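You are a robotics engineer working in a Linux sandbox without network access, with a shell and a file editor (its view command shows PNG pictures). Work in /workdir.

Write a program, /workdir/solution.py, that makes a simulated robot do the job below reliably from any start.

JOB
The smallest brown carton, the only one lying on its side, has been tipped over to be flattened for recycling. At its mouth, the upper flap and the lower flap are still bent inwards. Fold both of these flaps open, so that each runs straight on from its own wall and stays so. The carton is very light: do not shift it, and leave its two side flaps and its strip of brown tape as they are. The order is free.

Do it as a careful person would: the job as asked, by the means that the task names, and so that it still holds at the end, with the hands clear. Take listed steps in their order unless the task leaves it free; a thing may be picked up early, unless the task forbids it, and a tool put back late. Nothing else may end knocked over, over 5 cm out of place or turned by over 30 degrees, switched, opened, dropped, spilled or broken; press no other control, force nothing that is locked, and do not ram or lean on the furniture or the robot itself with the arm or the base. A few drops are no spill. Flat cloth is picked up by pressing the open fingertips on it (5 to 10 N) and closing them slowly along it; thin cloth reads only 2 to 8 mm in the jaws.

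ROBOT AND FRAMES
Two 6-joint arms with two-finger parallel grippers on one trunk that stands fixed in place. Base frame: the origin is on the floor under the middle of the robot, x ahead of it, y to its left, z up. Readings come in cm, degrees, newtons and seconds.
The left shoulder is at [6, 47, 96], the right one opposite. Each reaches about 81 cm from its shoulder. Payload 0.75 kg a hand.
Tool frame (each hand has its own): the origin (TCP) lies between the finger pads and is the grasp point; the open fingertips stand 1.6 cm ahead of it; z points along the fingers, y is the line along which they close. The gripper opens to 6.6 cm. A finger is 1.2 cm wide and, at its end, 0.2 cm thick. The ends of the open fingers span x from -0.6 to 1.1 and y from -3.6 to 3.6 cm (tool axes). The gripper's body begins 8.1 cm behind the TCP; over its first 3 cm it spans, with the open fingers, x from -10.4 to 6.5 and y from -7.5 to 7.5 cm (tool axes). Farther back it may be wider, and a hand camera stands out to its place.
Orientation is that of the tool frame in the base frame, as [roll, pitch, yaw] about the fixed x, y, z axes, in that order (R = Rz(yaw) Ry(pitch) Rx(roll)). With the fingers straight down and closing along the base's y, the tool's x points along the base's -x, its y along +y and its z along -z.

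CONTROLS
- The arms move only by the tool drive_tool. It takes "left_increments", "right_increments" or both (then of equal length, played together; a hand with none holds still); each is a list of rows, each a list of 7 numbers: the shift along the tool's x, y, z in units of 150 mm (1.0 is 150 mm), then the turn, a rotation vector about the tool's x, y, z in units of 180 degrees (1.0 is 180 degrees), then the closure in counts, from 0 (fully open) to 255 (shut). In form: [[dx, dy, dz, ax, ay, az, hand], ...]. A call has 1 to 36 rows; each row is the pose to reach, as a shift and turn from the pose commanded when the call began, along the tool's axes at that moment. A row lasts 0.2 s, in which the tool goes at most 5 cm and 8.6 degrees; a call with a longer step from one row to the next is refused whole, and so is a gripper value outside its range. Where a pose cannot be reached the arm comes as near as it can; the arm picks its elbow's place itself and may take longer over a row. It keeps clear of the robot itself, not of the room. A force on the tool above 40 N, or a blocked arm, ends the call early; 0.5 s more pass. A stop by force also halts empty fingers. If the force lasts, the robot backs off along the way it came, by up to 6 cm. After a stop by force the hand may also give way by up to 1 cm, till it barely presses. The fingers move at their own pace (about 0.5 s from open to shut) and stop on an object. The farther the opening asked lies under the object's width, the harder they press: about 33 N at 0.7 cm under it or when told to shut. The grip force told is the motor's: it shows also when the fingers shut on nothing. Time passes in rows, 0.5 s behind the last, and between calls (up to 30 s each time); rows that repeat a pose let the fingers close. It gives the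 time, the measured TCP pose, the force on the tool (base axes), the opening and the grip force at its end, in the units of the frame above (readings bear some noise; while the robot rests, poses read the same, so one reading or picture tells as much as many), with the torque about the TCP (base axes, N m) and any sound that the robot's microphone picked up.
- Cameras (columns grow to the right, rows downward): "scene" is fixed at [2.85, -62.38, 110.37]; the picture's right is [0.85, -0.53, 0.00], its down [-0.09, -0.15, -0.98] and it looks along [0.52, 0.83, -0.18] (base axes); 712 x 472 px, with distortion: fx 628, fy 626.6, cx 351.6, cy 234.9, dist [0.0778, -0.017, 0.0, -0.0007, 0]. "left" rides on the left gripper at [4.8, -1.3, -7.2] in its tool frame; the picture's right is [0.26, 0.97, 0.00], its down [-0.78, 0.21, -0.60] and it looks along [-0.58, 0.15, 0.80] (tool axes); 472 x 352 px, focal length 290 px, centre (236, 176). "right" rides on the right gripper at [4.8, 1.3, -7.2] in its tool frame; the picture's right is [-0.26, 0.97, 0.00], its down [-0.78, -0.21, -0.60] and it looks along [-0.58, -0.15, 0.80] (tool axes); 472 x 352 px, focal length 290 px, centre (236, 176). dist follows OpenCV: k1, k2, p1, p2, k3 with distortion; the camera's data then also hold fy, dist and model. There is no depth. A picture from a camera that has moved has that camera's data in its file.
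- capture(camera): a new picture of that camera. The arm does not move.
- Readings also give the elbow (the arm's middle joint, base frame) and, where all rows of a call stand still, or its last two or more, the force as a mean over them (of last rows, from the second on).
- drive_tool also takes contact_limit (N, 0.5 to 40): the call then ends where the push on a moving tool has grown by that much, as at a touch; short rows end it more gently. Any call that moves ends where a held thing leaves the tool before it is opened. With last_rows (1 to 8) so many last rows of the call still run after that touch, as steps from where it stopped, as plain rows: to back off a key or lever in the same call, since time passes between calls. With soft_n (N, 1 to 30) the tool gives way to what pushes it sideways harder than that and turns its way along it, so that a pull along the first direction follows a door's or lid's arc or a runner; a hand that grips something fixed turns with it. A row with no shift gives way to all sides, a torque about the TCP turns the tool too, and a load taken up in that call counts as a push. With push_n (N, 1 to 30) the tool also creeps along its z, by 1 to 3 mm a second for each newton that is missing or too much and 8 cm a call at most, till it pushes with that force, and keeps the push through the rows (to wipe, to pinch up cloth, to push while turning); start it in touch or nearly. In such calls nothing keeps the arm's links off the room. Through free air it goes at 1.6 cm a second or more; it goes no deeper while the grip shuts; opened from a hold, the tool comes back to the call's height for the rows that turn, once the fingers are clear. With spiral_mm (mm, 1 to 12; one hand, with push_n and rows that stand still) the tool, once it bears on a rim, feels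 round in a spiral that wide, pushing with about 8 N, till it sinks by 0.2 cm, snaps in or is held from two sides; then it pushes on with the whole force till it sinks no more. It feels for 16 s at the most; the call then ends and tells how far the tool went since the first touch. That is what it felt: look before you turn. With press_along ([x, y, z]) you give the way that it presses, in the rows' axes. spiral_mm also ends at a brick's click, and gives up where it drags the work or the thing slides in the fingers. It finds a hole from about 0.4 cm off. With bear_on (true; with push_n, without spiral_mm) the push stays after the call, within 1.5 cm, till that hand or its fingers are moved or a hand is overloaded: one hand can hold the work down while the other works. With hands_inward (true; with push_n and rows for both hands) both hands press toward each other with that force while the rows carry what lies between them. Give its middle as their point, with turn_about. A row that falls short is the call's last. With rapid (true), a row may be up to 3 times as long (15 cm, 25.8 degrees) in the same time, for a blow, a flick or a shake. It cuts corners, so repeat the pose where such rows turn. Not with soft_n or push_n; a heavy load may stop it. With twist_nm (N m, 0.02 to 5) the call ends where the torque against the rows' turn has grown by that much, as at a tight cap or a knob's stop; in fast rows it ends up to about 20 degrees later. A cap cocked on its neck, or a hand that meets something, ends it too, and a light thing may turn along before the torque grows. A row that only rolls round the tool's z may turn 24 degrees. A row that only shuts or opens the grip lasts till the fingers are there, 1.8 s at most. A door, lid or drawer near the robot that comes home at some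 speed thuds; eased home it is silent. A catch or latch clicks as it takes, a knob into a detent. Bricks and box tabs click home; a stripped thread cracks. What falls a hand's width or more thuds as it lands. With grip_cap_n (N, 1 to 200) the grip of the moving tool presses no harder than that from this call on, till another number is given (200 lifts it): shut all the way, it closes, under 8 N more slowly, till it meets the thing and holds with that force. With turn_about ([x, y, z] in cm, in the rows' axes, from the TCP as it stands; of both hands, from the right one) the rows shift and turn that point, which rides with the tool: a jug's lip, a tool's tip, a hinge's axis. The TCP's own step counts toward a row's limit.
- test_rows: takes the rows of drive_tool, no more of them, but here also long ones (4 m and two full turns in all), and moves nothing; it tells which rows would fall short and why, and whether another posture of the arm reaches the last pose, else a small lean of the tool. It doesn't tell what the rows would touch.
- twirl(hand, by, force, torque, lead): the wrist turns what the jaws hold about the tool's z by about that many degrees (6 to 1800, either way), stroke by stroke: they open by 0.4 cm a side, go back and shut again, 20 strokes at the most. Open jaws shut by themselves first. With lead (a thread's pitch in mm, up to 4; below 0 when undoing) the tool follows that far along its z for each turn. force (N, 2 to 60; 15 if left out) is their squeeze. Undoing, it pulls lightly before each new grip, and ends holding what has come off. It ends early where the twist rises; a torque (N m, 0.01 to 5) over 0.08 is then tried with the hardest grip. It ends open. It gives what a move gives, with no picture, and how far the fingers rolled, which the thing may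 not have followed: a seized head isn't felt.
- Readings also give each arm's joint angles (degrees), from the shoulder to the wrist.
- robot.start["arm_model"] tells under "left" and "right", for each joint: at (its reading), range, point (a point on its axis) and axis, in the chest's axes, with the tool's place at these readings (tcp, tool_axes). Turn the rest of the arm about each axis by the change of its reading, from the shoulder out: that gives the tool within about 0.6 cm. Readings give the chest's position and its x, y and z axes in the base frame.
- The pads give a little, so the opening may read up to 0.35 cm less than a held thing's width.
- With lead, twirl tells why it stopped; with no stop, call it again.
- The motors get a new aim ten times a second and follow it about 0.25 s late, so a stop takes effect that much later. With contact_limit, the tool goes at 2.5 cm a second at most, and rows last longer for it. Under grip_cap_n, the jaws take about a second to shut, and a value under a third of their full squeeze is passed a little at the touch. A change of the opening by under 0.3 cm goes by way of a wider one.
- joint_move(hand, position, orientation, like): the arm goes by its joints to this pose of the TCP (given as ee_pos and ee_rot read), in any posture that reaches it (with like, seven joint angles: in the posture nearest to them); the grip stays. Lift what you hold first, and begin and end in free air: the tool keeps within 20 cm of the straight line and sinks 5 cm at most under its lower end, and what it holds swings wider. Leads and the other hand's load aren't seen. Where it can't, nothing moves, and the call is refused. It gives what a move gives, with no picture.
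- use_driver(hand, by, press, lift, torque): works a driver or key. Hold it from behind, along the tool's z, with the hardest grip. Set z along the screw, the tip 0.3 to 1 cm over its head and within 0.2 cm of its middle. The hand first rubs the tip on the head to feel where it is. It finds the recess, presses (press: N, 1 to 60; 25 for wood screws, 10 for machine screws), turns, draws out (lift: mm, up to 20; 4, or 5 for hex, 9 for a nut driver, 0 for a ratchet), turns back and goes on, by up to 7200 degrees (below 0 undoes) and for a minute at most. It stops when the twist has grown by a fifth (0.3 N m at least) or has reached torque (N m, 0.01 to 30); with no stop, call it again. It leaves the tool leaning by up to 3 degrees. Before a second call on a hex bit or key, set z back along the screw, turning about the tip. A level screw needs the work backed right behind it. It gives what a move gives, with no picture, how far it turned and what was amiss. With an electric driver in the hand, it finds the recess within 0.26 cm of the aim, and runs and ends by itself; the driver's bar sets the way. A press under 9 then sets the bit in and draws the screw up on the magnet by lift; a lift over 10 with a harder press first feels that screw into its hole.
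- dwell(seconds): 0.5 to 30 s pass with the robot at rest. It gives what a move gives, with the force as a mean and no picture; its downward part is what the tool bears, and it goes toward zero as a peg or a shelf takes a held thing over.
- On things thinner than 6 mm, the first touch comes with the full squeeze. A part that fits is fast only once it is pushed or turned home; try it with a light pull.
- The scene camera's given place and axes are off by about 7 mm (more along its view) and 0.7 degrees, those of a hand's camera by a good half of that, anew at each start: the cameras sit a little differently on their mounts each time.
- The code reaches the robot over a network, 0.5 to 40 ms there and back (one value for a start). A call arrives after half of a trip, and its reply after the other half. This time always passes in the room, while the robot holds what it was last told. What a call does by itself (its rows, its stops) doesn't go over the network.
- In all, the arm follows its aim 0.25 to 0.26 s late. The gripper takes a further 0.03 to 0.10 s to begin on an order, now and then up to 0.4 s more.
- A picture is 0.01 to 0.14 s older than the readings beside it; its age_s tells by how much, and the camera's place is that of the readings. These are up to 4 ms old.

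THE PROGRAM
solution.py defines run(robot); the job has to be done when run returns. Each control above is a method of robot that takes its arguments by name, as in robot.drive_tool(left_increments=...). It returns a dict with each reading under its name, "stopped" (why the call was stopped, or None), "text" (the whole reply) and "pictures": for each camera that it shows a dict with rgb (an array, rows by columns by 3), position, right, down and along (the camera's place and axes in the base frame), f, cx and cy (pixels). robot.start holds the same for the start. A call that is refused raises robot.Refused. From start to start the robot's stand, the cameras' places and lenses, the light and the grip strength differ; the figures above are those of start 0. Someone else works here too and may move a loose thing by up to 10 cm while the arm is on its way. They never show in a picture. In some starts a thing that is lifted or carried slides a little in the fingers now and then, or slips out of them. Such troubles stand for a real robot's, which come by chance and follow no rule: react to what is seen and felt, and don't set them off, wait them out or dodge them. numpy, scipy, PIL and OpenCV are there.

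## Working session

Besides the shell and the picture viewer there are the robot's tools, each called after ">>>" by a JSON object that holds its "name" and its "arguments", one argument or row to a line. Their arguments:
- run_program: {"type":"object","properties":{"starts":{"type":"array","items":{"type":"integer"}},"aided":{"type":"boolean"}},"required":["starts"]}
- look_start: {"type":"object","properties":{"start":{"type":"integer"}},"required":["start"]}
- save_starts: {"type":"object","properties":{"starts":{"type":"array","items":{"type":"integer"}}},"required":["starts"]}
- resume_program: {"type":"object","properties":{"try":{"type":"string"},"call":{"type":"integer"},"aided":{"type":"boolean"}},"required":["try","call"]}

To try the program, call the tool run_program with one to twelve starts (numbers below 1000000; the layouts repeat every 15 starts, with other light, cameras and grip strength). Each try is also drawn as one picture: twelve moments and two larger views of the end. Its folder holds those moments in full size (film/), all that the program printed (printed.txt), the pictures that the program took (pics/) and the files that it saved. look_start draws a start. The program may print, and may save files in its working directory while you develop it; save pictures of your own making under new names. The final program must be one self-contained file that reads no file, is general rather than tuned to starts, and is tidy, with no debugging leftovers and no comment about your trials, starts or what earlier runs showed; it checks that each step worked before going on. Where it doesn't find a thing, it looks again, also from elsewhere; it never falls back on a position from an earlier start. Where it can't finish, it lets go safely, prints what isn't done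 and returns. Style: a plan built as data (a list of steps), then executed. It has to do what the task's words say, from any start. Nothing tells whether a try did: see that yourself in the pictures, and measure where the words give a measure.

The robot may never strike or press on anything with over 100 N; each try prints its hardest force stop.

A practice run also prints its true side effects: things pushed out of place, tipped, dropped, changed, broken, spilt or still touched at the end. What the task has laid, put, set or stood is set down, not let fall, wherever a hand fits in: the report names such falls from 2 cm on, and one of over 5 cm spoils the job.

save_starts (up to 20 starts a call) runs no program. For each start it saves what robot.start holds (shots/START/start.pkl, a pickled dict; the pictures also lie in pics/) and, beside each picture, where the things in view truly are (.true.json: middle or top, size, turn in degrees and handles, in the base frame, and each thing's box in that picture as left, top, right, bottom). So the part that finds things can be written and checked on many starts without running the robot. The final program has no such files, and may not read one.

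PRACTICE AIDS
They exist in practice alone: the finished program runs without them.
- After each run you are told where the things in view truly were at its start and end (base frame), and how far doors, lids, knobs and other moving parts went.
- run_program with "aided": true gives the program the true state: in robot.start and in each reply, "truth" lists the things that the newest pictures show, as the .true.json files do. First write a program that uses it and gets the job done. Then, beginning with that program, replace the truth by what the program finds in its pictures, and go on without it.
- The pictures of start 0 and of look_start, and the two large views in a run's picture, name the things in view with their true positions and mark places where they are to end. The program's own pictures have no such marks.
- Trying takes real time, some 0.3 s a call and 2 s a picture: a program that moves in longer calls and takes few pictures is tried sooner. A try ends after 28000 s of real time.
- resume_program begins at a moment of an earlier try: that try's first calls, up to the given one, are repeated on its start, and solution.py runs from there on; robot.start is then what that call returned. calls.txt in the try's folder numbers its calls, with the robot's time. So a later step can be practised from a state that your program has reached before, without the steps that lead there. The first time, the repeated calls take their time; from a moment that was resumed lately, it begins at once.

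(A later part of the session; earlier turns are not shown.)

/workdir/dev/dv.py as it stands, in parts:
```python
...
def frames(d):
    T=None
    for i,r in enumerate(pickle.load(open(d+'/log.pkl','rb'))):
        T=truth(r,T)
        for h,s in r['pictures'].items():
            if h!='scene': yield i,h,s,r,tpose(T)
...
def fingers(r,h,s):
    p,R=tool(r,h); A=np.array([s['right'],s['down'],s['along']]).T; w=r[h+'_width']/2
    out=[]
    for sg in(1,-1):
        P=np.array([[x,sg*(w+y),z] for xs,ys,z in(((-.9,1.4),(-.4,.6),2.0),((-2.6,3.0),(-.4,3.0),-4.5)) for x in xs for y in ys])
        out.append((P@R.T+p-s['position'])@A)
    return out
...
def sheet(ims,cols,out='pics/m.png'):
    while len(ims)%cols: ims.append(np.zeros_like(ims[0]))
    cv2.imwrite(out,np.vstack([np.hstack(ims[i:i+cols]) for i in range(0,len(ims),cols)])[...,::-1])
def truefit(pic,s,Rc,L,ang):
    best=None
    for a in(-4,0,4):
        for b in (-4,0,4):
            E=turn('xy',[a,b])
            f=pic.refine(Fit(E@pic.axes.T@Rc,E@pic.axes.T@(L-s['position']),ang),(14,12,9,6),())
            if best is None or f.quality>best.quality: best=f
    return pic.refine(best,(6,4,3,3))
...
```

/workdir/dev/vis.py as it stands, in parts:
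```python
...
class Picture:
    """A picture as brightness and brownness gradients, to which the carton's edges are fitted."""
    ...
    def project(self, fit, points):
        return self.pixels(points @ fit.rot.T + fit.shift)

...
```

```bash
cd /workdir; ls; ls dev runs; cat dev/base.py dev/view.py dev/e6.py
```

```text
dev
pics
runs
shots
solution.py
start0
tab.py
dev:
base.py
dv.py
e1.py
e2.py
e3.py
e4.py
e5.py
e6.py
e7.py
mont.py
t2.py
view.py
vis.py

runs:
002_start5
003_start5
004_start5
005_start14
006_start2
007_start2
008_start2
009_start0
009_start1
009_start5
009_start7
010_start1
010_start7
import numpy as np, pickle
from scipy.spatial.transform import Rotation as Rot, Slerp
np.set_printoptions(precision=2,suppress=True,linewidth=200)
def eul(e): return Rot.from_euler('xyz',e,degrees=True).as_matrix()
def rz(a): return eul([0,0,a])
def ry(a): return eul([0,a,0])
def rx(a): return eul([a,0,0])
DOWN=np.diag([-1.,1,-1])
def aim(dip,yaw=0,roll=0): return rz(yaw)@ry(dip-90)@DOWN@rz(roll)
class Bot:
    def __init__(s,robot):
        s.r=robot; s.last=robot.start; s.log=[]
        s.cmd={h:s.pose(h) for h in('left','right')}
        s.grip={h:(0 if s.last[h+'_width']>3 else 255) for h in s.cmd}
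    def pose(s,h): return np.array(s.last[h+'_ee_pos'],float),eul(s.last[h+'_ee_rot'])
    def truth(s): return {t['name'].replace('small carton','').strip():t for t in s.last.get('truth',[])}
    def show(s,tag,h):
        T=s.truth(); g=lambda n,k:T.get(n,{}).get(k)
        p,R=s.pose(h)
        print(tag,'t',s.last['time'],h,'p',p,'err',p-s.cmd[h][0],np.degrees(Rot.from_matrix(R@s.cmd[h][1].T).as_rotvec()),'F',s.last[h+'_contact_force'],'w',s.last[h+'_width'],s.last['stopped'],list(s.last.get('pictures',{})))
        print('      box',g('','centre'),g('','yaw'),g('','tilt'),'lo',g('top front flap','now'),'up',g('top back flap','now'),g('top back flap','pivot'),'L',g('top left flap','now'),'R',g('top right flap','now'),'sh',g('side panel','now'),'tape',g('tape length','now'),'q',s.last[h+'_joint angles'])
    def move(s,h,way,step=3.,turn=8.,grip=None,hold=0,**kw):
        if grip is not None: s.grip[h]=grip
        P=[];p0,R0=s.cmd[h]
        for p,R in way:
            p=np.array(p,float); R=R0 if R is None else R
            v=Rot.from_matrix(R0.T@R).as_rotvec()
            n=max(1,int(np.ceil(max(np.linalg.norm(p-p0)/step,np.degrees(np.linalg.norm(v))/turn))))
            P+=[(p0+(p-p0)*i/n,R0@Rot.from_rotvec(v*i/n).as_matrix()) for i in range(1,n+1)]
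            p0,R0=p,R
        P+=[P[-1]]*hold
        while P:
            c,P=P[:36],P[36:]
            p0,R0=s.cmd[h]
            rows=[[*map(float,R0.T@(p-p0)/15),*map(float,Rot.from_matrix(R0.T@R).as_rotvec()/np.pi),s.grip[h]] for p,R in c]
            s.last=s.r.drive_tool(**{h+'_increments':rows},**kw)
            s.cmd[h]=c[-1]
            short=[k for k in s.last if 'out of reach' in k]
            if short: print('SHORT',s.last[short[0]])
            if s.last['stopped'] or short:
                s.cmd[h]=s.pose(h); break
    def snap(s,*cams):
        for c in cams:
            s.last={**s.last,**s.r.capture(camera=c)}; s.log.append(s.last)
    def save(s): pickle.dump(s.log,open('log.pkl','wb'))
    def track(s,h,p,R,step=.5,**kw):
        pm,Rm=s.pose(h); pc,Rc=s.cmd[h]
        s.move(h,[(np.array(p)+pc-pm,Rc@Rm.T@R)],step=step,**kw)
    def brief(s,tag,h,U):
        T=s.truth(); g=lambda n,k:T.get(n,{}).get(k)
        p,R=s.pose(h)
        pv=g('top back flap','pivot')
        print(tag,s.last['time'],'p',p-U,'e',p-s.cmd[h][0],'| box',g('','centre'),g('','yaw'),g('','tilt'),'piv',None if pv is None else np.array(pv)-U,'lo',g('top front flap','now'),'up',g('top back flap','now'),'LR',g('top left flap','now'),g('top right flap','now'),(s.last['stopped'] or '')[:60])
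def mount(st,h):
    p=np.array(st[h+'_ee_pos']);R=eul(st[h+'_ee_rot']);c=st['pictures'][h]
    return R.T@(c['position']-p),R.T@np.array([c['right'],c['down'],c['along']]).T
def view(st,h,eye,target,px):
    o,M=mount(st,h); c=st['pictures'][h]
    r=M@np.array([(px[0]-c['cx'])/c['f'],(px[1]-c['cy'])/c['f'],1]); r/=np.linalg.norm(r)
    d=np.array(target,float)-eye; d/=np.linalg.norm(d)
    dips=np.arange(0,120,.25); dip=dips[np.argmin([abs((aim(x)@r)[2]-d[2]) for x in dips])]
    v=aim(dip)@r; yaw=np.degrees(np.arctan2(d[1],d[0])-np.arctan2(v[1],v[0]))
    R=aim(dip,yaw); return eye-R@o,R
def mount(st,h):
    p=np.array(st[h+'_ee_pos']);R=eul(st[h+'_ee_rot']);c=st['pictures'][h]
    return R.T@(c['position']-p),R.T@np.array([c['right'],c['down'],c['along']]).T
def view(st,h,eye,target,px):
    o,M=mount(st,h); c=st['pictures'][h]
    r=M@np.array([(px[0]-c['cx'])/c['f'],(px[1]-c['cy'])/c['f'],1]); r/=np.linalg.norm(r)
    d=np.array(target,float)-eye; d/=np.linalg.norm(d)
    dips=np.arange(0,120,.25); dip=dips[np.argmin([abs((aim(x)@r)[2]-d[2]) for x in dips])]
    v=aim(dip)@r; yaw=np.degrees(np.arctan2(d[1],d[0])-np.arctan2(v[1],v[0]))
    R=aim(dip,yaw); return eye-R@o,R
def run(robot):
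    b=Bot(robot); T=b.truth(); h='right'; st=robot.start
    U=np.array(T['top back flap']['pivot']); L=np.array(T['top front flap']['pivot'])
    out=open('trace.txt','w')
    b.move('left',[view(st,'left',L+[-26,27,30],L+[0,0,10],(205,225))]); b.snap('left')
    b.move(h,[view(st,h,np.array([16,-4,108.]),[52,-4,82],(268,225))]); b.snap('right')
    b.move(h,[view(st,h,L+[-27,0,28],L+[0,0,10],(262,205))]); b.snap('right','left')
    state={'lo':43.2,'up':56.5,'piv':U}
    n=[0]
    def see(tag,pic=True):
        n[0]+=1
        if pic and n[0]%2 or pic==2: b.snap('left')
        T=b.truth()
        state.update(lo=T['top front flap']['now'] if 'top front flap' in T else state['lo'],up=T['top back flap']['now'],piv=np.array(T['top back flap']['pivot']))
        p=b.pose(h)[0]
        print(tag,b.last['time'],p-L,p-b.cmd[h][0],state['piv']-U,state['lo'],state['up'],file=out,flush=True)
    sin=lambda a:np.sin(np.radians(a)); cos=lambda a:np.cos(np.radians(a))
    R=aim(30); a=state['lo']
    p=L+[-6.8*cos(a),0,6.8*sin(a)]-R@[1.5,0,-.2]+1.3*np.array([sin(a),0,cos(a)])
    b.move(h,[(p+[-7,0,2],R)],grip=255); b.snap('right'); see('pre')
    b.track(h,p,R,step=1); b.snap('right'); see('in')
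    for i in range(30):
        a=state['lo']
        if a<1.5: break
        d=np.clip(np.radians(a)*5*.7,.25,.7); m=a-3+8
        p=b.pose(h)[0]+d*np.array([-sin(m),0,-cos(m)]); p[1]=L[1]
        b.track(h,p,R); see('lo')
    lo_min=state['lo']
    b.track(h,b.pose(h)[0]+[-.5,0,5],R,step=2); see('rel',2)
    print('lower',lo_min,'->',state['lo'],'shift',state['piv']-U)
    R=aim(-5); a=state['up']
    p=U+[-6.8*cos(a),0,-6.8*sin(a)]-R@[-1.4,0,-.7]+np.array([.5,0,-1.2])
    b.track(h,p+[-2.5,0,-1],aim(10),step=2); see('pre')
    b.track(h,p,R,step=1); b.snap('right'); see('in')
    goal=-20; a0=a
    for k in range(4):
        tip=0
        for i in range(30):
            a=state['up']
            if a<goal+1.5: break
            d=np.clip(np.radians(a-goal)*5.5,.25,.8); m=a-3+5
            if a>a0-2: m=25; d=.5
            p=b.pose(h)[0]+d*np.array([-sin(m),0,cos(m)]); p[1]=L[1]
            b.track(h,p,R); see('up'); tip=max(tip,(state['piv']-U)[0])
            if tip>2.5: break
        peak=state['up']; top=b.pose(h)[0]
        b.track(h,U+[-7,0,-3.5-2.3],R,step=1); see('rel',2)
        print('upper',peak,'->',state['up'],'shift',state['piv']-U,'tip',round(tip,1),'top',top-U)
        if state['up']<3 or tip>2.5: break
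        goal=peak-state['up']
        a=state['up']
        b.track(h,U+[-6.8*cos(a),0,-6.8*sin(a)]-R@[-1.4,0,-.3],R,step=1); see('in')
    b.track(h,U+[-14,0,-4],aim(15),step=2); see('out',2)
    b.move(h,[view(st,h,L+[-27,0,28],L+[0,0,10],(262,205))],grip=0); b.snap('right','left')
    print('end',state)
    b.save()
```

```bash
cd /workdir; cat dev/vis.py; cat dev/dv.py; cat dev/t2.py; cat dev/e7.py
```

```text
import copy
import itertools
import cv2
import numpy as np
from dataclasses import dataclass, replace
from scipy.spatial.transform import Rotation

# The carton's frame: origin in the middle of the lower flap's crease, x into the mouth, z up (cm).
DEPTH, HALF_WIDTH, HEIGHT, FLAP = 13.1, 7.0, 19.9, 6.8
FLAP_HALF_WIDTH = 6.6
SIDE_CREASE = -0.3
UPPER, LOWER, LEFT, RIGHT = range(4)  # flaps; 0 degrees is straight on, more is bent inwards
MIDDLE = np.array([0, 0, HEIGHT / 2])


def sin(deg):
    return np.sin(np.radians(deg))


def cos(deg):
    return np.cos(np.radians(deg))


def turn(axes, deg):
    return Rotation.from_euler(axes, deg, degrees=True).as_matrix()


def unit(v):
    return v / np.linalg.norm(v, axis=-1, keepdims=True)


def flap_corners(flap, angle):
    """Corners in the order crease, free edge, free edge, crease."""
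    if flap in (UPPER, LOWER):
        z, inwards = (HEIGHT, -1) if flap == UPPER else (0, 1)
        a, b = np.array([[0, FLAP_HALF_WIDTH, z], [0, -FLAP_HALF_WIDTH, z]])
        out = FLAP * np.array([-cos(angle), 0, inwards * sin(angle)])
    else:
        side = 1 if flap == LEFT else -1
        a, b = np.array([[SIDE_CREASE, side * HALF_WIDTH, z] for z in (0.1, HEIGHT - 0.1)])
        out = FLAP * np.array([-cos(angle), -side * sin(angle), 0])
    return np.array([a, a + out, b + out, b])


def wall_corners():
    mouth = np.array([[0, y * HALF_WIDTH, z * HEIGHT] for y, z in ((1, 0), (1, 1), (-1, 1), (-1, 0))])
    back = mouth + [DEPTH, 0, 0]
    walls = [[mouth[i - 1], back[i - 1], back[i], mouth[i]] for i in range(4)] + [back]
    edges = [(mouth[i], back[i]) for i in range(4)] + [(back[i - 1], back[i]) for i in range(4)]
    return np.array(walls), np.array(edges + [(mouth[1], mouth[2])])


WALLS, WALL_EDGES = wall_corners()


def edge_points(edges, spacing):
    points, ways = [], []
    for a, b in edges:
        length = np.linalg.norm(b - a)
        at = np.linspace(0.7, length - 0.7, int(length / spacing + 0.51))
        points.append(a + np.outer(at, (b - a) / length))
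        ways.append(np.tile((b - a) / length, (len(at), 1)))
    return np.vstack(points), np.vstack(ways)


def flap_points(flap, angle, spacing):
    corners = flap_corners(flap, angle)
    return edge_points(zip(corners, corners[1:]), spacing)


def outline(angles, spacing):
    """Points on all edges of the carton, the edges' directions there and the part of each point."""
    parts = [flap_points(flap, angle, spacing) for flap, angle in enumerate(angles)]
    parts.append(edge_points(WALL_EDGES, spacing))
    return (np.vstack([p for p, _ in parts]), np.vstack([w for _, w in parts]),
            np.repeat(np.arange(len(parts)), [len(p) for p, _ in parts]))


def unhidden(points, eye, angles):
    """Which points no panel of the carton hides from the eye."""
    panels = np.concatenate([WALLS, [flap_corners(f, a) for f, a in enumerate(angles)]])
    origin, u, v = panels[:, 0], panels[:, 1] - panels[:, 0], panels[:, 3] - panels[:, 0]
    normal, ray = np.cross(u, v), unit(eye - points)
    start = points[:, None] - origin
    far = -(start * normal).sum(2) / (ray @ normal.T + 1e-9)
    hit = start + far[..., None] * ray[:, None]
    s, t = (hit * u).sum(2) / (u * u).sum(1), (hit * v).sum(2) / (v * v).sum(1)
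    return ~((far > 0.3) & (abs(s - 0.5) < 0.52) & (abs(t - 0.5) < 0.52)).any(1)


@dataclass
class Fit:
    """The carton in a camera's frame, its four flap angles and how well its edges show (0 to 1)."""
    rot: np.ndarray
    shift: np.ndarray
    angles: np.ndarray
    quality: float = 0.0

    @property
    def eye(self):
        return -self.rot.T @ self.shift

    def nudged(self, step):
        return Fit(self.rot @ Rotation.from_rotvec(step[3:6], degrees=True).as_matrix(),
                   self.shift + self.rot @ step[:3], self.angles + step[6:])

    def swung(self, ray, onto):
        """The same fit with the camera turned so that what lay on one ray lies on the other."""
        swing = Rotation.align_vectors([onto], [ray])[0].as_matrix()
        return Fit(swing @ self.rot, swing @ self.shift, self.angles)


class Picture:
    """A picture as brightness and brownness gradients, to which the carton's edges are fitted."""

    def __init__(self, shot, covered):
        self.f, self.centre = shot["f"], np.array([shot["cx"], shot["cy"]])
        self.axes = np.array([shot["right"], shot["down"], shot["along"]]).T
        rgb = shot["rgb"].astype(np.float32)
        floor = 0.1 * float(rgb.mean())
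        light = np.log(cv2.GaussianBlur(rgb.mean(2), (0, 0), 0.8) + floor)
        soft = cv2.GaussianBlur(rgb, (0, 0), 1.1) + floor
        self.brown = np.log((soft[..., 0] + soft[..., 1]) / (2 * soft[..., 2]))
        self.slopes = np.dstack([cv2.Sobel(layer, cv2.CV_32F, dx, 1 - dx) / 8
                                 for layer in (light, 1.5 * self.brown) for dx in (1, 0)])
        self.free = np.zeros(light.shape, np.float32)
        self.free[3:-3, 3:-3] = 1
        for hull in covered:
            cv2.fillConvexPoly(self.free, cv2.convexHull(self.pixels(hull).astype(np.int32)), 0)

    def pixels(self, points):
        return self.centre + self.f * points[..., :2] / np.maximum(points[..., 2:], 0.5)

    def project(self, fit, points):
        return self.pixels(points @ fit.rot.T + fit.shift)

    @staticmethod
    def sample(layer, px):
        at = px.reshape(len(px), -1, 2).astype(np.float32)
        return cv2.remap(layer, at, None, cv2.INTER_LINEAR).reshape(px.shape[:-1] + layer.shape[2:])

    @staticmethod
    def strength(slopes, normal):
        nx, ny = normal[..., :1], normal[..., 1:]
        across = np.linalg.norm(slopes[..., 0::2] * nx + slopes[..., 1::2] * ny, axis=-1)
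        along = np.linalg.norm(slopes[..., 0::2] * ny - slopes[..., 1::2] * nx, axis=-1)
        edge = np.maximum(across - 1.5 * along, 0)
        return edge / (edge + 0.03)

    def profiles(self, fit, points, ways, offsets):
        """Pixels and normals of edge points, whether they show, and the edge strength across each."""
        px = self.project(fit, points)
        tangent = unit(self.project(fit, points + 0.1 * ways) - px + 1e-9)
        normal = tangent[:, ::-1] * [1, -1]
        seen = unhidden(points, fit.eye, fit.angles) & (self.sample(self.free, px) > 0.99)
        at = px[:, None] + offsets[:, None] * normal[:, None]
        slopes = np.mean([self.sample(self.slopes, at + k * tangent[:, None]) for k in (-2, 0, 2)], 0)
        return px, normal, seen, self.strength(slopes, normal[:, None]) * self.sample(self.free, at)

    def quality(self, fit):
        points, ways, _ = outline(fit.angles, 0.8)
        _, _, seen, strength = self.profiles(fit, points, ways, np.arange(-1.0, 1.1))
        return strength[seen].max(1).sum() / max(seen.sum(), 0.3 * len(points))

    def refine(self, fit, reaches=(12, 9, 6, 4, 3, 3), flaps=(UPPER, LOWER, LEFT, RIGHT)):
        """Pulls the model's edges onto the nearest strong edges, searching ever less far."""
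        loose = np.eye(10)[[*range(6), *(6 + flap for flap in flaps)]]
        damping = np.diag(loose @ np.repeat([1.0, 0.5, 0.05], [3, 3, 4]))
        for reach in reaches:
            points, ways, _ = outline(fit.angles, 0.8)
            offsets = np.arange(-reach, reach + 0.1, 0.5)
            px, normal, seen, strength = self.profiles(fit, points, ways, offsets)
            strength *= 1 - 0.3 * (offsets / reach) ** 2
            miss, trust = offsets[strength.argmax(1)], seen * strength.max(1) ** 2
            moved = [fit.nudged(0.01 * step) for step in loose]
            slope = np.array([((self.project(m, outline(m.angles, 0.8)[0] if step[6:].any() else points) - px)
                               * normal).sum(1) / 0.01 for m, step in zip(moved, loose)]).T
            step = np.zeros(len(loose))
            for scale in (1.0, 0.5, 0.3, 0.3):
                weight = trust / (1 + ((miss - slope @ step) / (scale * reach + 0.6)) ** 2) ** 2
                step = np.linalg.solve(slope.T * weight @ slope + damping, slope.T @ (weight * miss))
            fit = fit.nudged(step @ loose)
        return replace(fit, quality=self.quality(fit))

    def flap_angle(self, fit, flap, low, high, before=None):
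        """The angle at which the flap's edges show best, and how well; edges already there before don't count."""
        choices, scores = np.arange(low, high + 0.1), []
        views = [self] if before is None else [self, self.minus(before)]
        for angle in choices:
            trial = replace(fit, angles=np.where(np.arange(4) == flap, angle, fit.angles))
            found = [view.profiles(trial, *flap_points(flap, angle, 0.5), np.arange(-1.0, 1.1)) for view in views]
            seen, strength = found[0][2], np.min([f[3] for f in found], 0)
            scores.append(strength[seen].mean(1).sum() / (seen.sum() + 5))
        scores = np.convolve(np.pad(scores, 1, "edge"), [0.25, 0.5, 0.25], "valid")
        return choices[scores.argmax()], scores.max()

    def minus(self, other):
        change = copy.copy(self)
        change.slopes = self.slopes - other.slopes
        return change

    def guesses(self, angles, count):
        """Slides the outline of a level carton over the picture, at many distances and headings."""
        stride, bins, margin = 4, 12, 100
        maps = []
        for k in range(bins):
            normal = np.array([cos(360 * k / bins / 2), sin(360 * k / bins / 2)], np.float32)
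            edge = cv2.GaussianBlur(self.strength(self.slopes, normal) ** 2 * self.free, (0, 0), 1.5)
            edge = cv2.GaussianBlur(cv2.dilate(edge, np.ones((7, 7))), (0, 0), 2)
            maps.append((edge - 0.7 * cv2.GaussianBlur(edge, (0, 0), 12))[::stride, ::stride])
        usual = np.percentile(self.brown[self.free > 0], 30)
        maps.append((np.clip((self.brown - usual) / 0.4, 0, 1) * self.free)[::stride, ::stride])
        maps = np.pad(maps, ((0, 0), (margin, margin), (margin, margin)))
        slides = np.mgrid[-10:11, -10:11].reshape(2, -1).T
        points, ways, _ = outline(angles, 2.0)
        inner = MIDDLE + 0.7 * (points[::3] - MIDDLE)
        found = []
        for across, down, far, heading in itertools.product(
                (-120, -40, 40, 120), (-80, 0, 80), np.geomspace(32, 70, 11), range(-30, 31, 10)):
            rot, ray = self.axes.T @ turn("z", heading), unit(np.array([across, down, self.f]))
            fit = Fit(rot, far * ray - rot @ MIDDLE, np.array(angles, float))
            seen = unhidden(points, fit.eye, angles)
            px = self.project(fit, points[seen])
            way = self.project(fit, points[seen] + 0.1 * ways[seen]) - px
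            layer = np.rint(np.arctan2(-way[:, 0], way[:, 1]) / np.pi * bins).astype(int) % bins
            score = 0
            for spots, layers, weight in ((px, layer, 1.0), (self.project(fit, inner), bins, 0.25)):
                at = np.rint(spots / stride).astype(int) + margin + slides[:, None]
                score = score + weight * maps[layers, at[..., 1], at[..., 0]].mean(1)
            found.append((score.max(), fit, ray, [across, down] + stride * slides[score.argmax()]))
        found.sort(key=lambda item: -item[0])
        return [fit.swung(ray, np.append(px, self.f)) for _, fit, ray, px in found[:count]]
import sys; sys.path.insert(0,'dev')
from vis import *
import pickle,glob
np.set_printoptions(precision=2,suppress=True,linewidth=200)
def truth(r,prev=None):
    T={t['name'].replace('small carton','').strip():t for t in r['truth']}
    T={**(prev or {}),**T}
    return T
def tpose(T):
    U=np.array(T['top back flap']['pivot']);L=np.array(T['top front flap']['pivot'])
    y=np.array(T['top left flap']['pivot'])-T['top right flap']['pivot']
    y=unit(unit(y)+unit(np.array(T['top front flap']['axis'],float)))
    z=np.array([0,0,1.]); x=unit(np.cross(y,z))
    return np.array([x,np.cross(z,x),z]).T,L,np.array([T['top %s flap'%k]['now'] for k in('back','front','left','right')])
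def frames(d):
    T=None
    for i,r in enumerate(pickle.load(open(d+'/log.pkl','rb'))):
        T=truth(r,T)
        for h,s in r['pictures'].items():
            if h!='scene': yield i,h,s,r,tpose(T)
def tool(r,h): return np.array(r[h+'_ee_pos']),turn('xyz',r[h+'_ee_rot'])
def fingers(r,h,s):
    p,R=tool(r,h); A=np.array([s['right'],s['down'],s['along']]).T; w=r[h+'_width']/2
    out=[]
    for sg in(1,-1):
        P=np.array([[x,sg*(w+y),z] for xs,ys,z in(((-.9,1.4),(-.4,.6),2.0),((-2.6,3.0),(-.4,3.0),-4.5)) for x in xs for y in ys])
        out.append((P@R.T+p-s['position'])@A)
    return out
def draw(pic,s,fit,z=3,crop=True):
    im=np.clip((s['rgb']/255.)**.7*255*(0.7+.3*pic.free[...,None]),0,255).astype(np.uint8)
    im=cv2.resize(im,None,fx=z,fy=z,interpolation=cv2.INTER_CUBIC)
    P,W,_=outline(fit.angles,.8); px,n,seen,st=pic.profiles(fit,P,W,np.arange(-1,1.1))
    for p,k,q in zip(px,seen,st.max(1)):
        if k: cv2.circle(im,tuple(int(v) for v in (p+.5)*z),1+(z>2),(0,255,0) if q>.3 else (255,0,0),-1)
    if crop:
        c=((px.min(0)+px.max(0))/2*z); im=cv2.getRectSubPix(im,(270*z,270*z),(float(c[0]),float(c[1])))
    return np.ascontiguousarray(im[::-1,::-1])
def sheet(ims,cols,out='pics/m.png'):
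    while len(ims)%cols: ims.append(np.zeros_like(ims[0]))
    cv2.imwrite(out,np.vstack([np.hstack(ims[i:i+cols]) for i in range(0,len(ims),cols)])[...,::-1])
def truefit(pic,s,Rc,L,ang):
    best=None
    for a in(-4,0,4):
        for b in (-4,0,4):
            E=turn('xy',[a,b])
            f=pic.refine(Fit(E@pic.axes.T@Rc,E@pic.axes.T@(L-s['position']),ang),(14,12,9,6),())
            if best is None or f.quality>best.quality: best=f
    return pic.refine(best,(6,4,3,3))
if __name__=='__main__':
    ims=[]
    for d in sorted(glob.glob('runs/009*')):
        F=list(frames(d))
        for i,h,s,r,(Rc,L,ang) in F[:3]+F[-2:]:
            pic=Picture(s,fingers(r,h,s)); f=truefit(pic,s,Rc,L,ang)
            A=Rc@f.rot.T; E=A@pic.axes.T; p,R=tool(r,h); eye=L+Rc@f.eye
            print(d[-2:],i,h,'q %.2f'%f.quality,'ang',f.angles-ang,'eye',eye-s['position'],'tcp',eye+E@(p-s['position'])-p,'rot',Rotation.from_matrix(E).as_rotvec(degrees=True))
            if d.endswith('t7') and i!=1: ims.append(draw(pic,s,f))
    sheet(ims,2)
from dv import *
import time
def hand_hulls(r,Rc,L,fit):
    p,R=tool(r,'right'); out=[]
    for parts in ([((-1.3,1.8),(-.9,.9),2.3),((-3.5,3.8),(-3.6,3.6),-4.5),((-3.5,3.8),(-3.6,3.6),-8)],[((-4,7),(-6.5,6.5),-7.5),((-4,5),(-6.5,6.5),-20)],[((-13,-3),(-3.2,3.2),-9),((-13,-3),(-3.2,3.2),-17)]):
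        P=np.array([[x,y,z] for xs,ys,z in parts for x in xs for y in ys])
        out.append(((P@R.T+p-L)@Rc)@fit.rot.T+fit.shift)
    return out
for d in sorted(glob.glob('runs/009*')):
    F=list(frames(d))
    for i,h,s,r,(Rc,L,ang) in F[1:3]:
        t=time.time(); pic=Picture(s,fingers(r,h,s)); G=pic.guesses([50,50,-10,-10],10); t1=time.time()-t
        ref=truefit(pic,s,Rc,L,ang); fs=[pic.refine(g) for g in G]
        print(d[-2:],'%.1f %.1f'%(t1,time.time()-t),' '.join('%.2f/%.1f'%(f.quality,np.linalg.norm(f.eye-ref.eye)) for f in fs))
    F=[f for f in F if f[1]=='left'][1:]
    i,h,s,r,(Rc,L,ang)=F[0]; pic0=Picture(s,fingers(r,h,s)); f0=f=truefit(pic0,s,Rc,L,ang)
    o=[]
    for i,h,s,r,(Rc,L,ang) in F[1:]:
        t=time.time()
        pic=Picture(s,fingers(r,h,s)+hand_hulls(r,Rc,L,f)); f=pic.refine(f,(5,3),())
        k=LOWER if abs(ang[0]-56.5)<.3 and r['time']<19.5 else UPPER
        a,q=pic.flap_angle(f,k,max(f.angles[k]-35,-2 if k==LOWER else -70),f.angles[k]+35,pic0 if k==LOWER else None); f.angles[k]=a
        o.append('%s%.0f:%+.0f(%.2f,%.1f)'%('UL'[k],ang[k],a-ang[k],q,np.linalg.norm(f.rot@MIDDLE+f.shift-f0.rot@MIDDLE-f0.shift)))
    print('   ',' '.join(o),'%.2f'%(time.time()-t))

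def run(robot):
    b=Bot(robot); T=b.truth(); h='right'; st=robot.start
    U=np.array(T['top back flap']['pivot']); L=np.array(T['top front flap']['pivot'])
    b.move('left',[view(st,'left',L+[-30,20,32],L+[0,0,10],(225,215))]); b.snap('left')
    b.move(h,[view(st,h,L+[-27,0,28],L+[0,0,10],(262,205))])
    lo=lambda:b.truth()['top front flap']['now']
    sh=lambda:np.array(b.truth()['top back flap']['pivot'])-U
    sin=lambda a:np.sin(np.radians(a)); cos=lambda a:np.cos(np.radians(a))
    R=aim(30); a=43.2
    p=L+[-6.8*cos(a),0,6.8*sin(a)]-R@[1.5,0,-.2]+1.3*np.array([sin(a),0,cos(a)])
    b.move(h,[(p+[-7,0,2],R)],grip=255)
    b.track(h,p,R,step=1)
    def press(until=1.5,extra=0):
        for i in range(30):
            a=lo()
            if a<until: break
            d=np.clip(np.radians(a)*5*.7,.25,.7); m=a-3+8 if a>10 else 5
            p=b.pose(h)[0]+d*np.array([-sin(m),0,-cos(m)]); p[1]=L[1]
            b.track(h,p,R)
        if extra: b.move(h,[(b.cmd[h][0]-[0,0,extra],None)],step=.2)
    def rel(tag,step=2):
        m=lo(); p=b.pose(h)[0]-L
        b.track(h,b.pose(h)[0]+[0,0,4.2],R,step=step); a=lo(); b.last=robot.dwell(seconds=2); print(tag,p,m,'->',a,lo(),sh())
    press(15); rel('part')
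    press(); rel('plain')
    press(); rel('slow',.12)
    press(); b.last=robot.dwell(seconds=8); rel('held')
    press(); rel('fast',4.5)
    b.track(h,L+[-3,0,4.6],R); press(1.5,.3); rel('near hinge')
    b.track(h,L+[-1.6,0,4.2],R); press(2.5,.6); b.last=robot.dwell(seconds=2); rel('on hinge')
    b.track(h,L+[-7.2,0,4.6],R); press(1.5,.4); rel('edge')
```

```bash
cd /workdir; time python3 dev/t2.py
```

```text
t0 0.8 1.1 0.80/0.1 0.80/0.1 0.74/0.2 0.72/0.2 0.72/0.3 0.46/24.4 0.74/0.1 0.69/0.2 0.55/8.5 0.80/0.1
t0 0.8 1.2 0.52/4.0 0.53/4.5 0.45/11.7 0.75/0.7 0.51/4.5 0.67/0.1 0.45/18.6 0.41/15.6 0.42/14.8 0.76/0.2
    L43:-2(0.15,0.0) L43:-21(0.34,0.2) L42:-2(0.45,0.1) L31:-1(0.50,0.2) L19:+0(0.44,0.2) L4:+1(0.50,0.1) L2:+2(0.54,0.2) U57:-1(0.64,0.2) U57:-0(0.68,0.2) U57:+1(0.67,0.3) U57:+1(0.64,0.3) U53:+0(0.66,0.2) U39:-0(0.64,0.2) U24:-1(0.63,0.2) U11:-0(0.67,0.3) U-5:+0(0.71,0.4) U-17:-1(0.71,0.5) U10:+0(0.74,0.4) U10:+0(0.72,0.4) U10:+0(0.68,0.4) U-4:-0(0.73,0.5) U-17:-1(0.71,0.6) U-29:+1(0.70,0.6) U1:+0(0.78,0.6) U1:+0(0.78,0.6) U1:+0(0.77,0.6) 0.03
t1 0.7 1.1 0.80/0.1 0.47/6.0 0.78/0.0 0.70/0.3 0.34/23.8 0.77/0.1 0.52/3.5 0.50/9.1 0.33/24.6 0.73/0.1
t1 0.7 1.1 0.42/7.9 0.51/4.8 0.75/0.2 0.46/7.3 0.52/4.0 0.38/16.0 0.41/13.7 0.40/21.2 0.46/36.6 0.40/15.0
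    L43:-3(0.30,0.0) L43:-3(0.30,0.1) L39:-1(0.51,0.3) L28:-1(0.48,0.2) L12:-0(0.42,0.2) L2:-0(0.43,0.2) L1:+2(0.57,0.2) U57:-1(0.66,0.2) U57:-0(0.70,0.3) U57:-0(0.68,0.3) U57:-0(0.65,0.4) U54:+1(0.68,0.2) U40:+1(0.67,0.4) U27:+0(0.64,0.4) U13:+0(0.63,0.4) U-1:-0(0.72,0.5) U-14:-1(0.73,0.5) U-22:+2(0.71,0.5) U9:+1(0.75,0.6) U9:+0(0.74,0.6) U9:+0(0.72,0.6) U5:+2(0.72,0.6) U-9:-0(0.73,0.7) U-23:+2(0.71,0.6) U-0:+0(0.75,0.7) U-0:+0(0.76,0.7) U-0:+0(0.75,0.7) 0.03
t5 0.8 1.1 0.49/24.2 0.41/26.0 0.79/0.0 0.49/24.1 0.46/23.9 0.49/24.3 0.77/0.2 0.79/0.1 0.48/9.8 0.45/33.1
t5 0.8 1.2 0.77/0.6 0.74/0.1 0.39/38.6 0.39/39.2 0.77/0.6 0.34/26.5 0.73/0.1 0.48/7.6 0.41/40.4 0.46/11.6
    L43:-0(0.20,0.0) L43:-20(0.36,0.3) L38:-2(0.53,0.2) L28:-1(0.50,0.2) L12:-1(0.41,0.2) L0:-0(0.44,0.1) L7:-5(0.53,0.4) L7:-4(0.58,0.4) U57:-3(0.68,0.3) U57:-2(0.70,0.2) U57:-2(0.67,0.2) U57:-3(0.65,0.3) U53:-1(0.68,0.1) U40:-2(0.62,0.3) U25:-1(0.63,0.2) U11:-0(0.66,0.3) U-3:-1(0.71,0.5) U-16:-0(0.72,0.5) U11:-1(0.72,0.5) U11:-1(0.71,0.5) U11:-1(0.68,0.5) U3:-1(0.74,0.5) U-9:-0(0.72,0.5) U-23:-1(0.70,0.5) U1:+1(0.78,0.4) U1:+1(0.78,0.4) U1:+1(0.77,0.4) 0.03
t7 0.7 1.1 0.55/8.9 0.83/0.0 0.47/10.1 0.80/1.0 0.45/10.2 0.53/9.0 0.42/27.2 0.71/1.2 0.40/17.2 0.83/0.0
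t7 0.8 1.1 0.79/1.2 0.79/0.1 0.31/35.9 0.38/19.8 0.42/35.9 0.43/14.1 0.42/16.6 0.40/25.2 0.33/31.3 0.40/32.4
    L43:-9(0.26,0.0) L43:-21(0.38,0.3) L37:-2(0.55,0.2) L25:-4(0.44,0.2) L10:-3(0.46,0.2) L7:-1(0.57,0.2) U57:-1(0.69,0.2) U57:-1(0.72,0.2) U57:-1(0.69,0.3) U57:-1(0.67,0.3) U57:-1(0.65,0.3) U52:-0(0.67,0.2) U38:-0(0.63,0.2) U25:-0(0.62,0.3) U11:+0(0.67,0.3) U-1:+0(0.73,0.4) U-14:-0(0.74,0.4) U12:-1(0.73,0.4) U12:-1(0.72,0.5) U12:-1(0.67,0.5) U1:-0(0.72,0.5) U-11:-0(0.73,0.6) U-23:-0(0.72,0.5) U-31:-0(0.69,0.5) U0:-0(0.77,0.6) U0:-0(0.78,0.6) U0:-0(0.77,0.7) 0.03
real	0m14.212s
user	0m14.005s
sys	0m0.167s
```

```bash
cd /workdir; cat runs/010*/printed.txt; cat runs/009*/printed.txt; head -22 runs/009_start5/trace.txt; head -18 runs/009_start1/trace.txt
cat > dev/t3.py <<'E'
from dv import *
ims=[]
for d in ('runs/009_start5','runs/009_start1'):
    F=[f for f in frames(d) if f[1]=='left']
    for k in (1,5,len(F)-1):
        i,h,s,r,(Rc,L,ang)=F[k]
        pic=Picture(s,fingers(r,h,s)); f=truefit(pic,s,Rc,L,ang)
        c=pic.project(f,np.array([[-3,0,3.]]))[0]
        im=cv2.getRectSubPix(s['rgb'],(130,110),(float(c[0]),float(c[1])))
        im=np.clip((im/255.)**.7*255,0,255).astype(np.uint8)
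        ims.append(cv2.resize(im,None,fx=3,fy=3,interpolation=cv2.INTER_CUBIC)[::-1,::-1])
sheet(ims,3)
E
python3 dev/t3.py
```

```text
part [-5.97 -0.05  3.1 ] 10.7 -> 8.3 8.3 [0. 0. 0.]
plain [-6.38  0.11  2.14] 0.4 -> 1.1 1.1 [0.1 0.  0. ]
slow [-6.74 -0.55  4.02] 1.1 -> 1.1 1.1 [0.1 0.  0. ]
held [-6.76 -0.3   8.52] 1.1 -> 1.1 1.1 [0.1 0.  0. ]
fast [-6.71 -0.08 12.68] 1.1 -> 1.1 1.1 [0.1 0.  0. ]
near hinge [-2.88  0.38  6.28] 1.1 -> 1.1 1.1 [0.1 0.  0. ]
on hinge [-1.38  0.31  5.73] 1.1 -> 1.1 1.1 [0.1 0.  0. ]
edge [-6.83  0.2   5.98] 1.1 -> 1.1 1.1 [0.1 0.  0. ]
part [-5.77  0.03  3.35] 8.9 -> 6.7 6.7 [0. 0. 0.]
plain [-6.31  0.04  2.64] 0.1 -> 6.7 6.7 [0. 0. 0.]
slow [-6.65 -0.04  2.64] 0.3 -> 6.7 6.7 [0.4 0.1 0. ]
held [-7.13 -0.04  2.55] 0.2 -> 6.7 6.7 [0.9 0.1 0. ]
fast [-7.47  0.01  1.98] 0.4 -> 6.6 6.7 [1.  0.1 0. ]
near hinge [-3.06  0.13  2.64] 0.2 -> 6.7 6.7 [1.  0.1 0. ]
on hinge [-1.45  0.49  2.63] 0.2 -> 6.7 6.7 [1.  0.1 0. ]
edge [-7.36  0.1   1.96] 0.1 -> 6.7 6.7 [1.1 0.1 0. ]
lower 0.9 -> 1.6 shift [0. 0. 0.]
upper -19.3 -> 9.9 shift [0.1 0.  0. ] tip 0.3 top [-6.92  0.14  1.39]
upper -28.6 -> 1.1 shift [0.1 0.  0. ] tip 0.1 top [-6.54 -0.01  2.28]
end {'lo': 3.8, 'up': 1.1, 'piv': array([53.3, -4.7, 91.9])}
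lower 0.6 -> 1.1 shift [0.1 0.  0. ]
upper -21.6 -> 8.9 shift [0.1 0.2 0. ] tip 0.4 top [-7.37  0.03  2.16]
upper -30.5 -> -0.1 shift [0.1 0.2 0. ] tip 0.1 top [-6.42  0.    2.8 ]
end {'lo': 2.9, 'up': -0.1, 'piv': array([48.3, -4.5, 91.9])}
lower 0.2 -> 6.7 shift [0. 0. 0.]
upper -18.9 -> 10.9 shift [0. 0. 0.] tip 0.3 top [-7.38  0.16  1.85]
upper -28.5 -> 1.3 shift [0. 0. 0.] tip 0.2 top [-6.79  0.22  2.75]
end {'lo': 8.4, 'up': 1.3, 'piv': array([48.2,  0.3, 91.9])}
lower 0.7 -> 6.7 shift [0. 0. 0.]
upper -19.0 -> 11.8 shift [0.  0.1 0. ] tip 0.2 top [-7.57  0.08  2.42]
upper -30.6 -> 0.1 shift [ 0.  -0.1  0. ] tip 0.3 top [-6.65 -0.05  3.44]
end {'lo': 8.8, 'up': 0.1, 'piv': array([48.2, -4.8, 91.9])}
pre 6.7 [-10.24  -0.12   9.17] [-0.1  -0.12  0.37] [0. 0. 0.] 43.2 56.5
in 8.8 [-3.06  0.02  6.78] [-0.01 -0.1   0.35] [0. 0. 0.] 43.2 56.5
lo 9.8 [-3.26  0.04  6.23] [ 0.31 -0.06  0.26] [0. 0. 0.] 43.2 56.5
lo 10.7 [-3.75  0.24  6.03] [0.34 0.18 0.53] [0. 0. 0.] 43.2 56.5
lo 11.7 [-4.26 -0.02  5.45] [0.35 0.16 0.42] [0. 0. 0.] 37.5 56.5
lo 12.6 [-4.71 -0.04  5.17] [0.38 0.12 0.65] [0. 0. 0.] 33.5 56.6
lo 13.5 [-5.14 -0.06  4.61] [0.38 0.06 0.64] [0. 0. 0.] 28.1 56.6
lo 14.5 [-5.59 -0.01  3.89] [0.31 0.05 0.51] [0. 0. 0.] 20.6 56.6
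lo 15.4 [-5.89 -0.03  3.25] [0.32 0.02 0.5 ] [0. 0. 0.] 11.8 56.6
lo 16.4 [-6.02  0.    2.68] [0.39 0.02 0.6 ] [0. 0. 0.] 4.8 56.6
lo 17.1 [-6.1  -0.12  2.3 ] [ 0.36 -0.1   0.51] [0. 0. 0.] 0.2 56.6
rel 18.2 [-6.69 -0.37  5.15] [ 0.27 -0.35 -1.64] [0. 0. 0.] 6.7 56.6
pre 19.4 [-5.16  0.12 11.8 ] [ 0.13 -0.23 -0.43] [0. 0. 0.] 6.7 56.6
in 20.5 [-2.66  0.24 12.28] [-0.    0.01  0.26] [0. 0. 0.] 6.7 56.6
up 21.5 [-2.77 -0.04 11.85] [ 0.1  -0.03 -0.62] [0. 0. 0.] 6.7 56.6
up 22.4 [-2.82 -0.12 11.69] [ 0.26 -0.15 -1.24] [0. 0. 0.] 6.7 56.6
up 23.4 [-3.07 -0.13 11.54] [ 0.22 -0.28 -1.84] [0. 0. 0.] 6.7 56.6
up 24.3 [-3.37  0.   11.97] [ 0.13 -0.28 -1.86] [0. 0. 0.] 6.7 56.6
up 25.0 [-3.5   0.03 12.46] [ 0.21 -0.25 -1.83] [0. 0. 0.] 6.7 56.6
up 26.0 [-3.64  0.1  12.9 ] [ 0.28 -0.15 -1.84] [0. 0. 0.] 6.7 56.6
up 26.9 [-3.93 -0.13 13.34] [ 0.21 -0.28 -1.85] [0. 0. 0.] 6.7 56.6
up 27.9 [-4.15  0.01 13.66] [ 0.2  -0.27 -1.99] [0. 0. 0.] 6.7 56.6
pre 6.6 [-10.26   0.07   9.19] [-0.12  0.07  0.39] [0. 0. 0.] 43.2 56.5
in 8.8 [-3.07 -0.18  6.8 ] [-0.04 -0.11  0.39] [0. 0. 0.] 43.2 56.5
lo 9.8 [-3.15  0.1   6.63] [ 0.4  -0.01  0.68] [0. 0. 0.] 43.2 56.5
lo 10.7 [-3.64  0.18  6.23] [0.43 0.17 0.75] [0. 0. 0.] 43.2 56.5
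lo 11.6 [-4.22  0.07  5.68] [0.37 0.24 0.67] [0. 0. 0.] 38.8 56.5
lo 12.5 [-4.7   0.07  5.11] [0.38 0.31 0.6 ] [0. 0. 0.] 32.8 56.6
lo 13.5 [-5.12  0.02  4.61] [0.39 0.33 0.65] [0. 0. 0.] 27.5 56.6
lo 14.4 [-5.41 -0.07  4.04] [0.47 0.26 0.68] [0. 0. 0.] 21.7 56.6
lo 15.3 [-5.78 -0.13  3.2 ] [0.42 0.13 0.46] [0. 0. 0.] 12.3 56.6
lo 16.3 [-6.05 -0.11  2.49] [0.36 0.02 0.42] [0. 0. 0.] 4.5 56.6
lo 17.0 [-6.07 -0.06  2.31] [ 0.38 -0.04  0.51] [0. 0. 0.] 2.1 56.6
lo 17.7 [-6.06  0.08  2.14] [0.42 0.04 0.59] [0. 0. 0.] 0.6 56.6
rel 18.8 [-6.85 -0.29  5.02] [ 0.13 -0.33 -1.53] [0.1 0.  0. ] 1.1 56.6
pre 20.0 [-4.95  0.05 11.61] [ 0.21 -0.28 -0.51] [0.1 0.  0. ] 1.1 56.6
in 21.1 [-2.62  0.34 12.4 ] [0.11 0.06 0.3 ] [0.1 0.  0. ] 1.1 56.6
up 22.1 [-2.8  -0.01 11.94] [ 0.14  0.05 -0.61] [0.1 0.  0. ] 1.1 56.6
up 23.1 [-3.03 -0.33 11.58] [ 0.12 -0.28 -1.43] [0.1 0.  0. ] 1.1 56.6
up 24.0 [-3.19 -0.15 11.92] [ 0.17 -0.43 -1.54] [0.1 0.  0. ] 1.1 56.6
```

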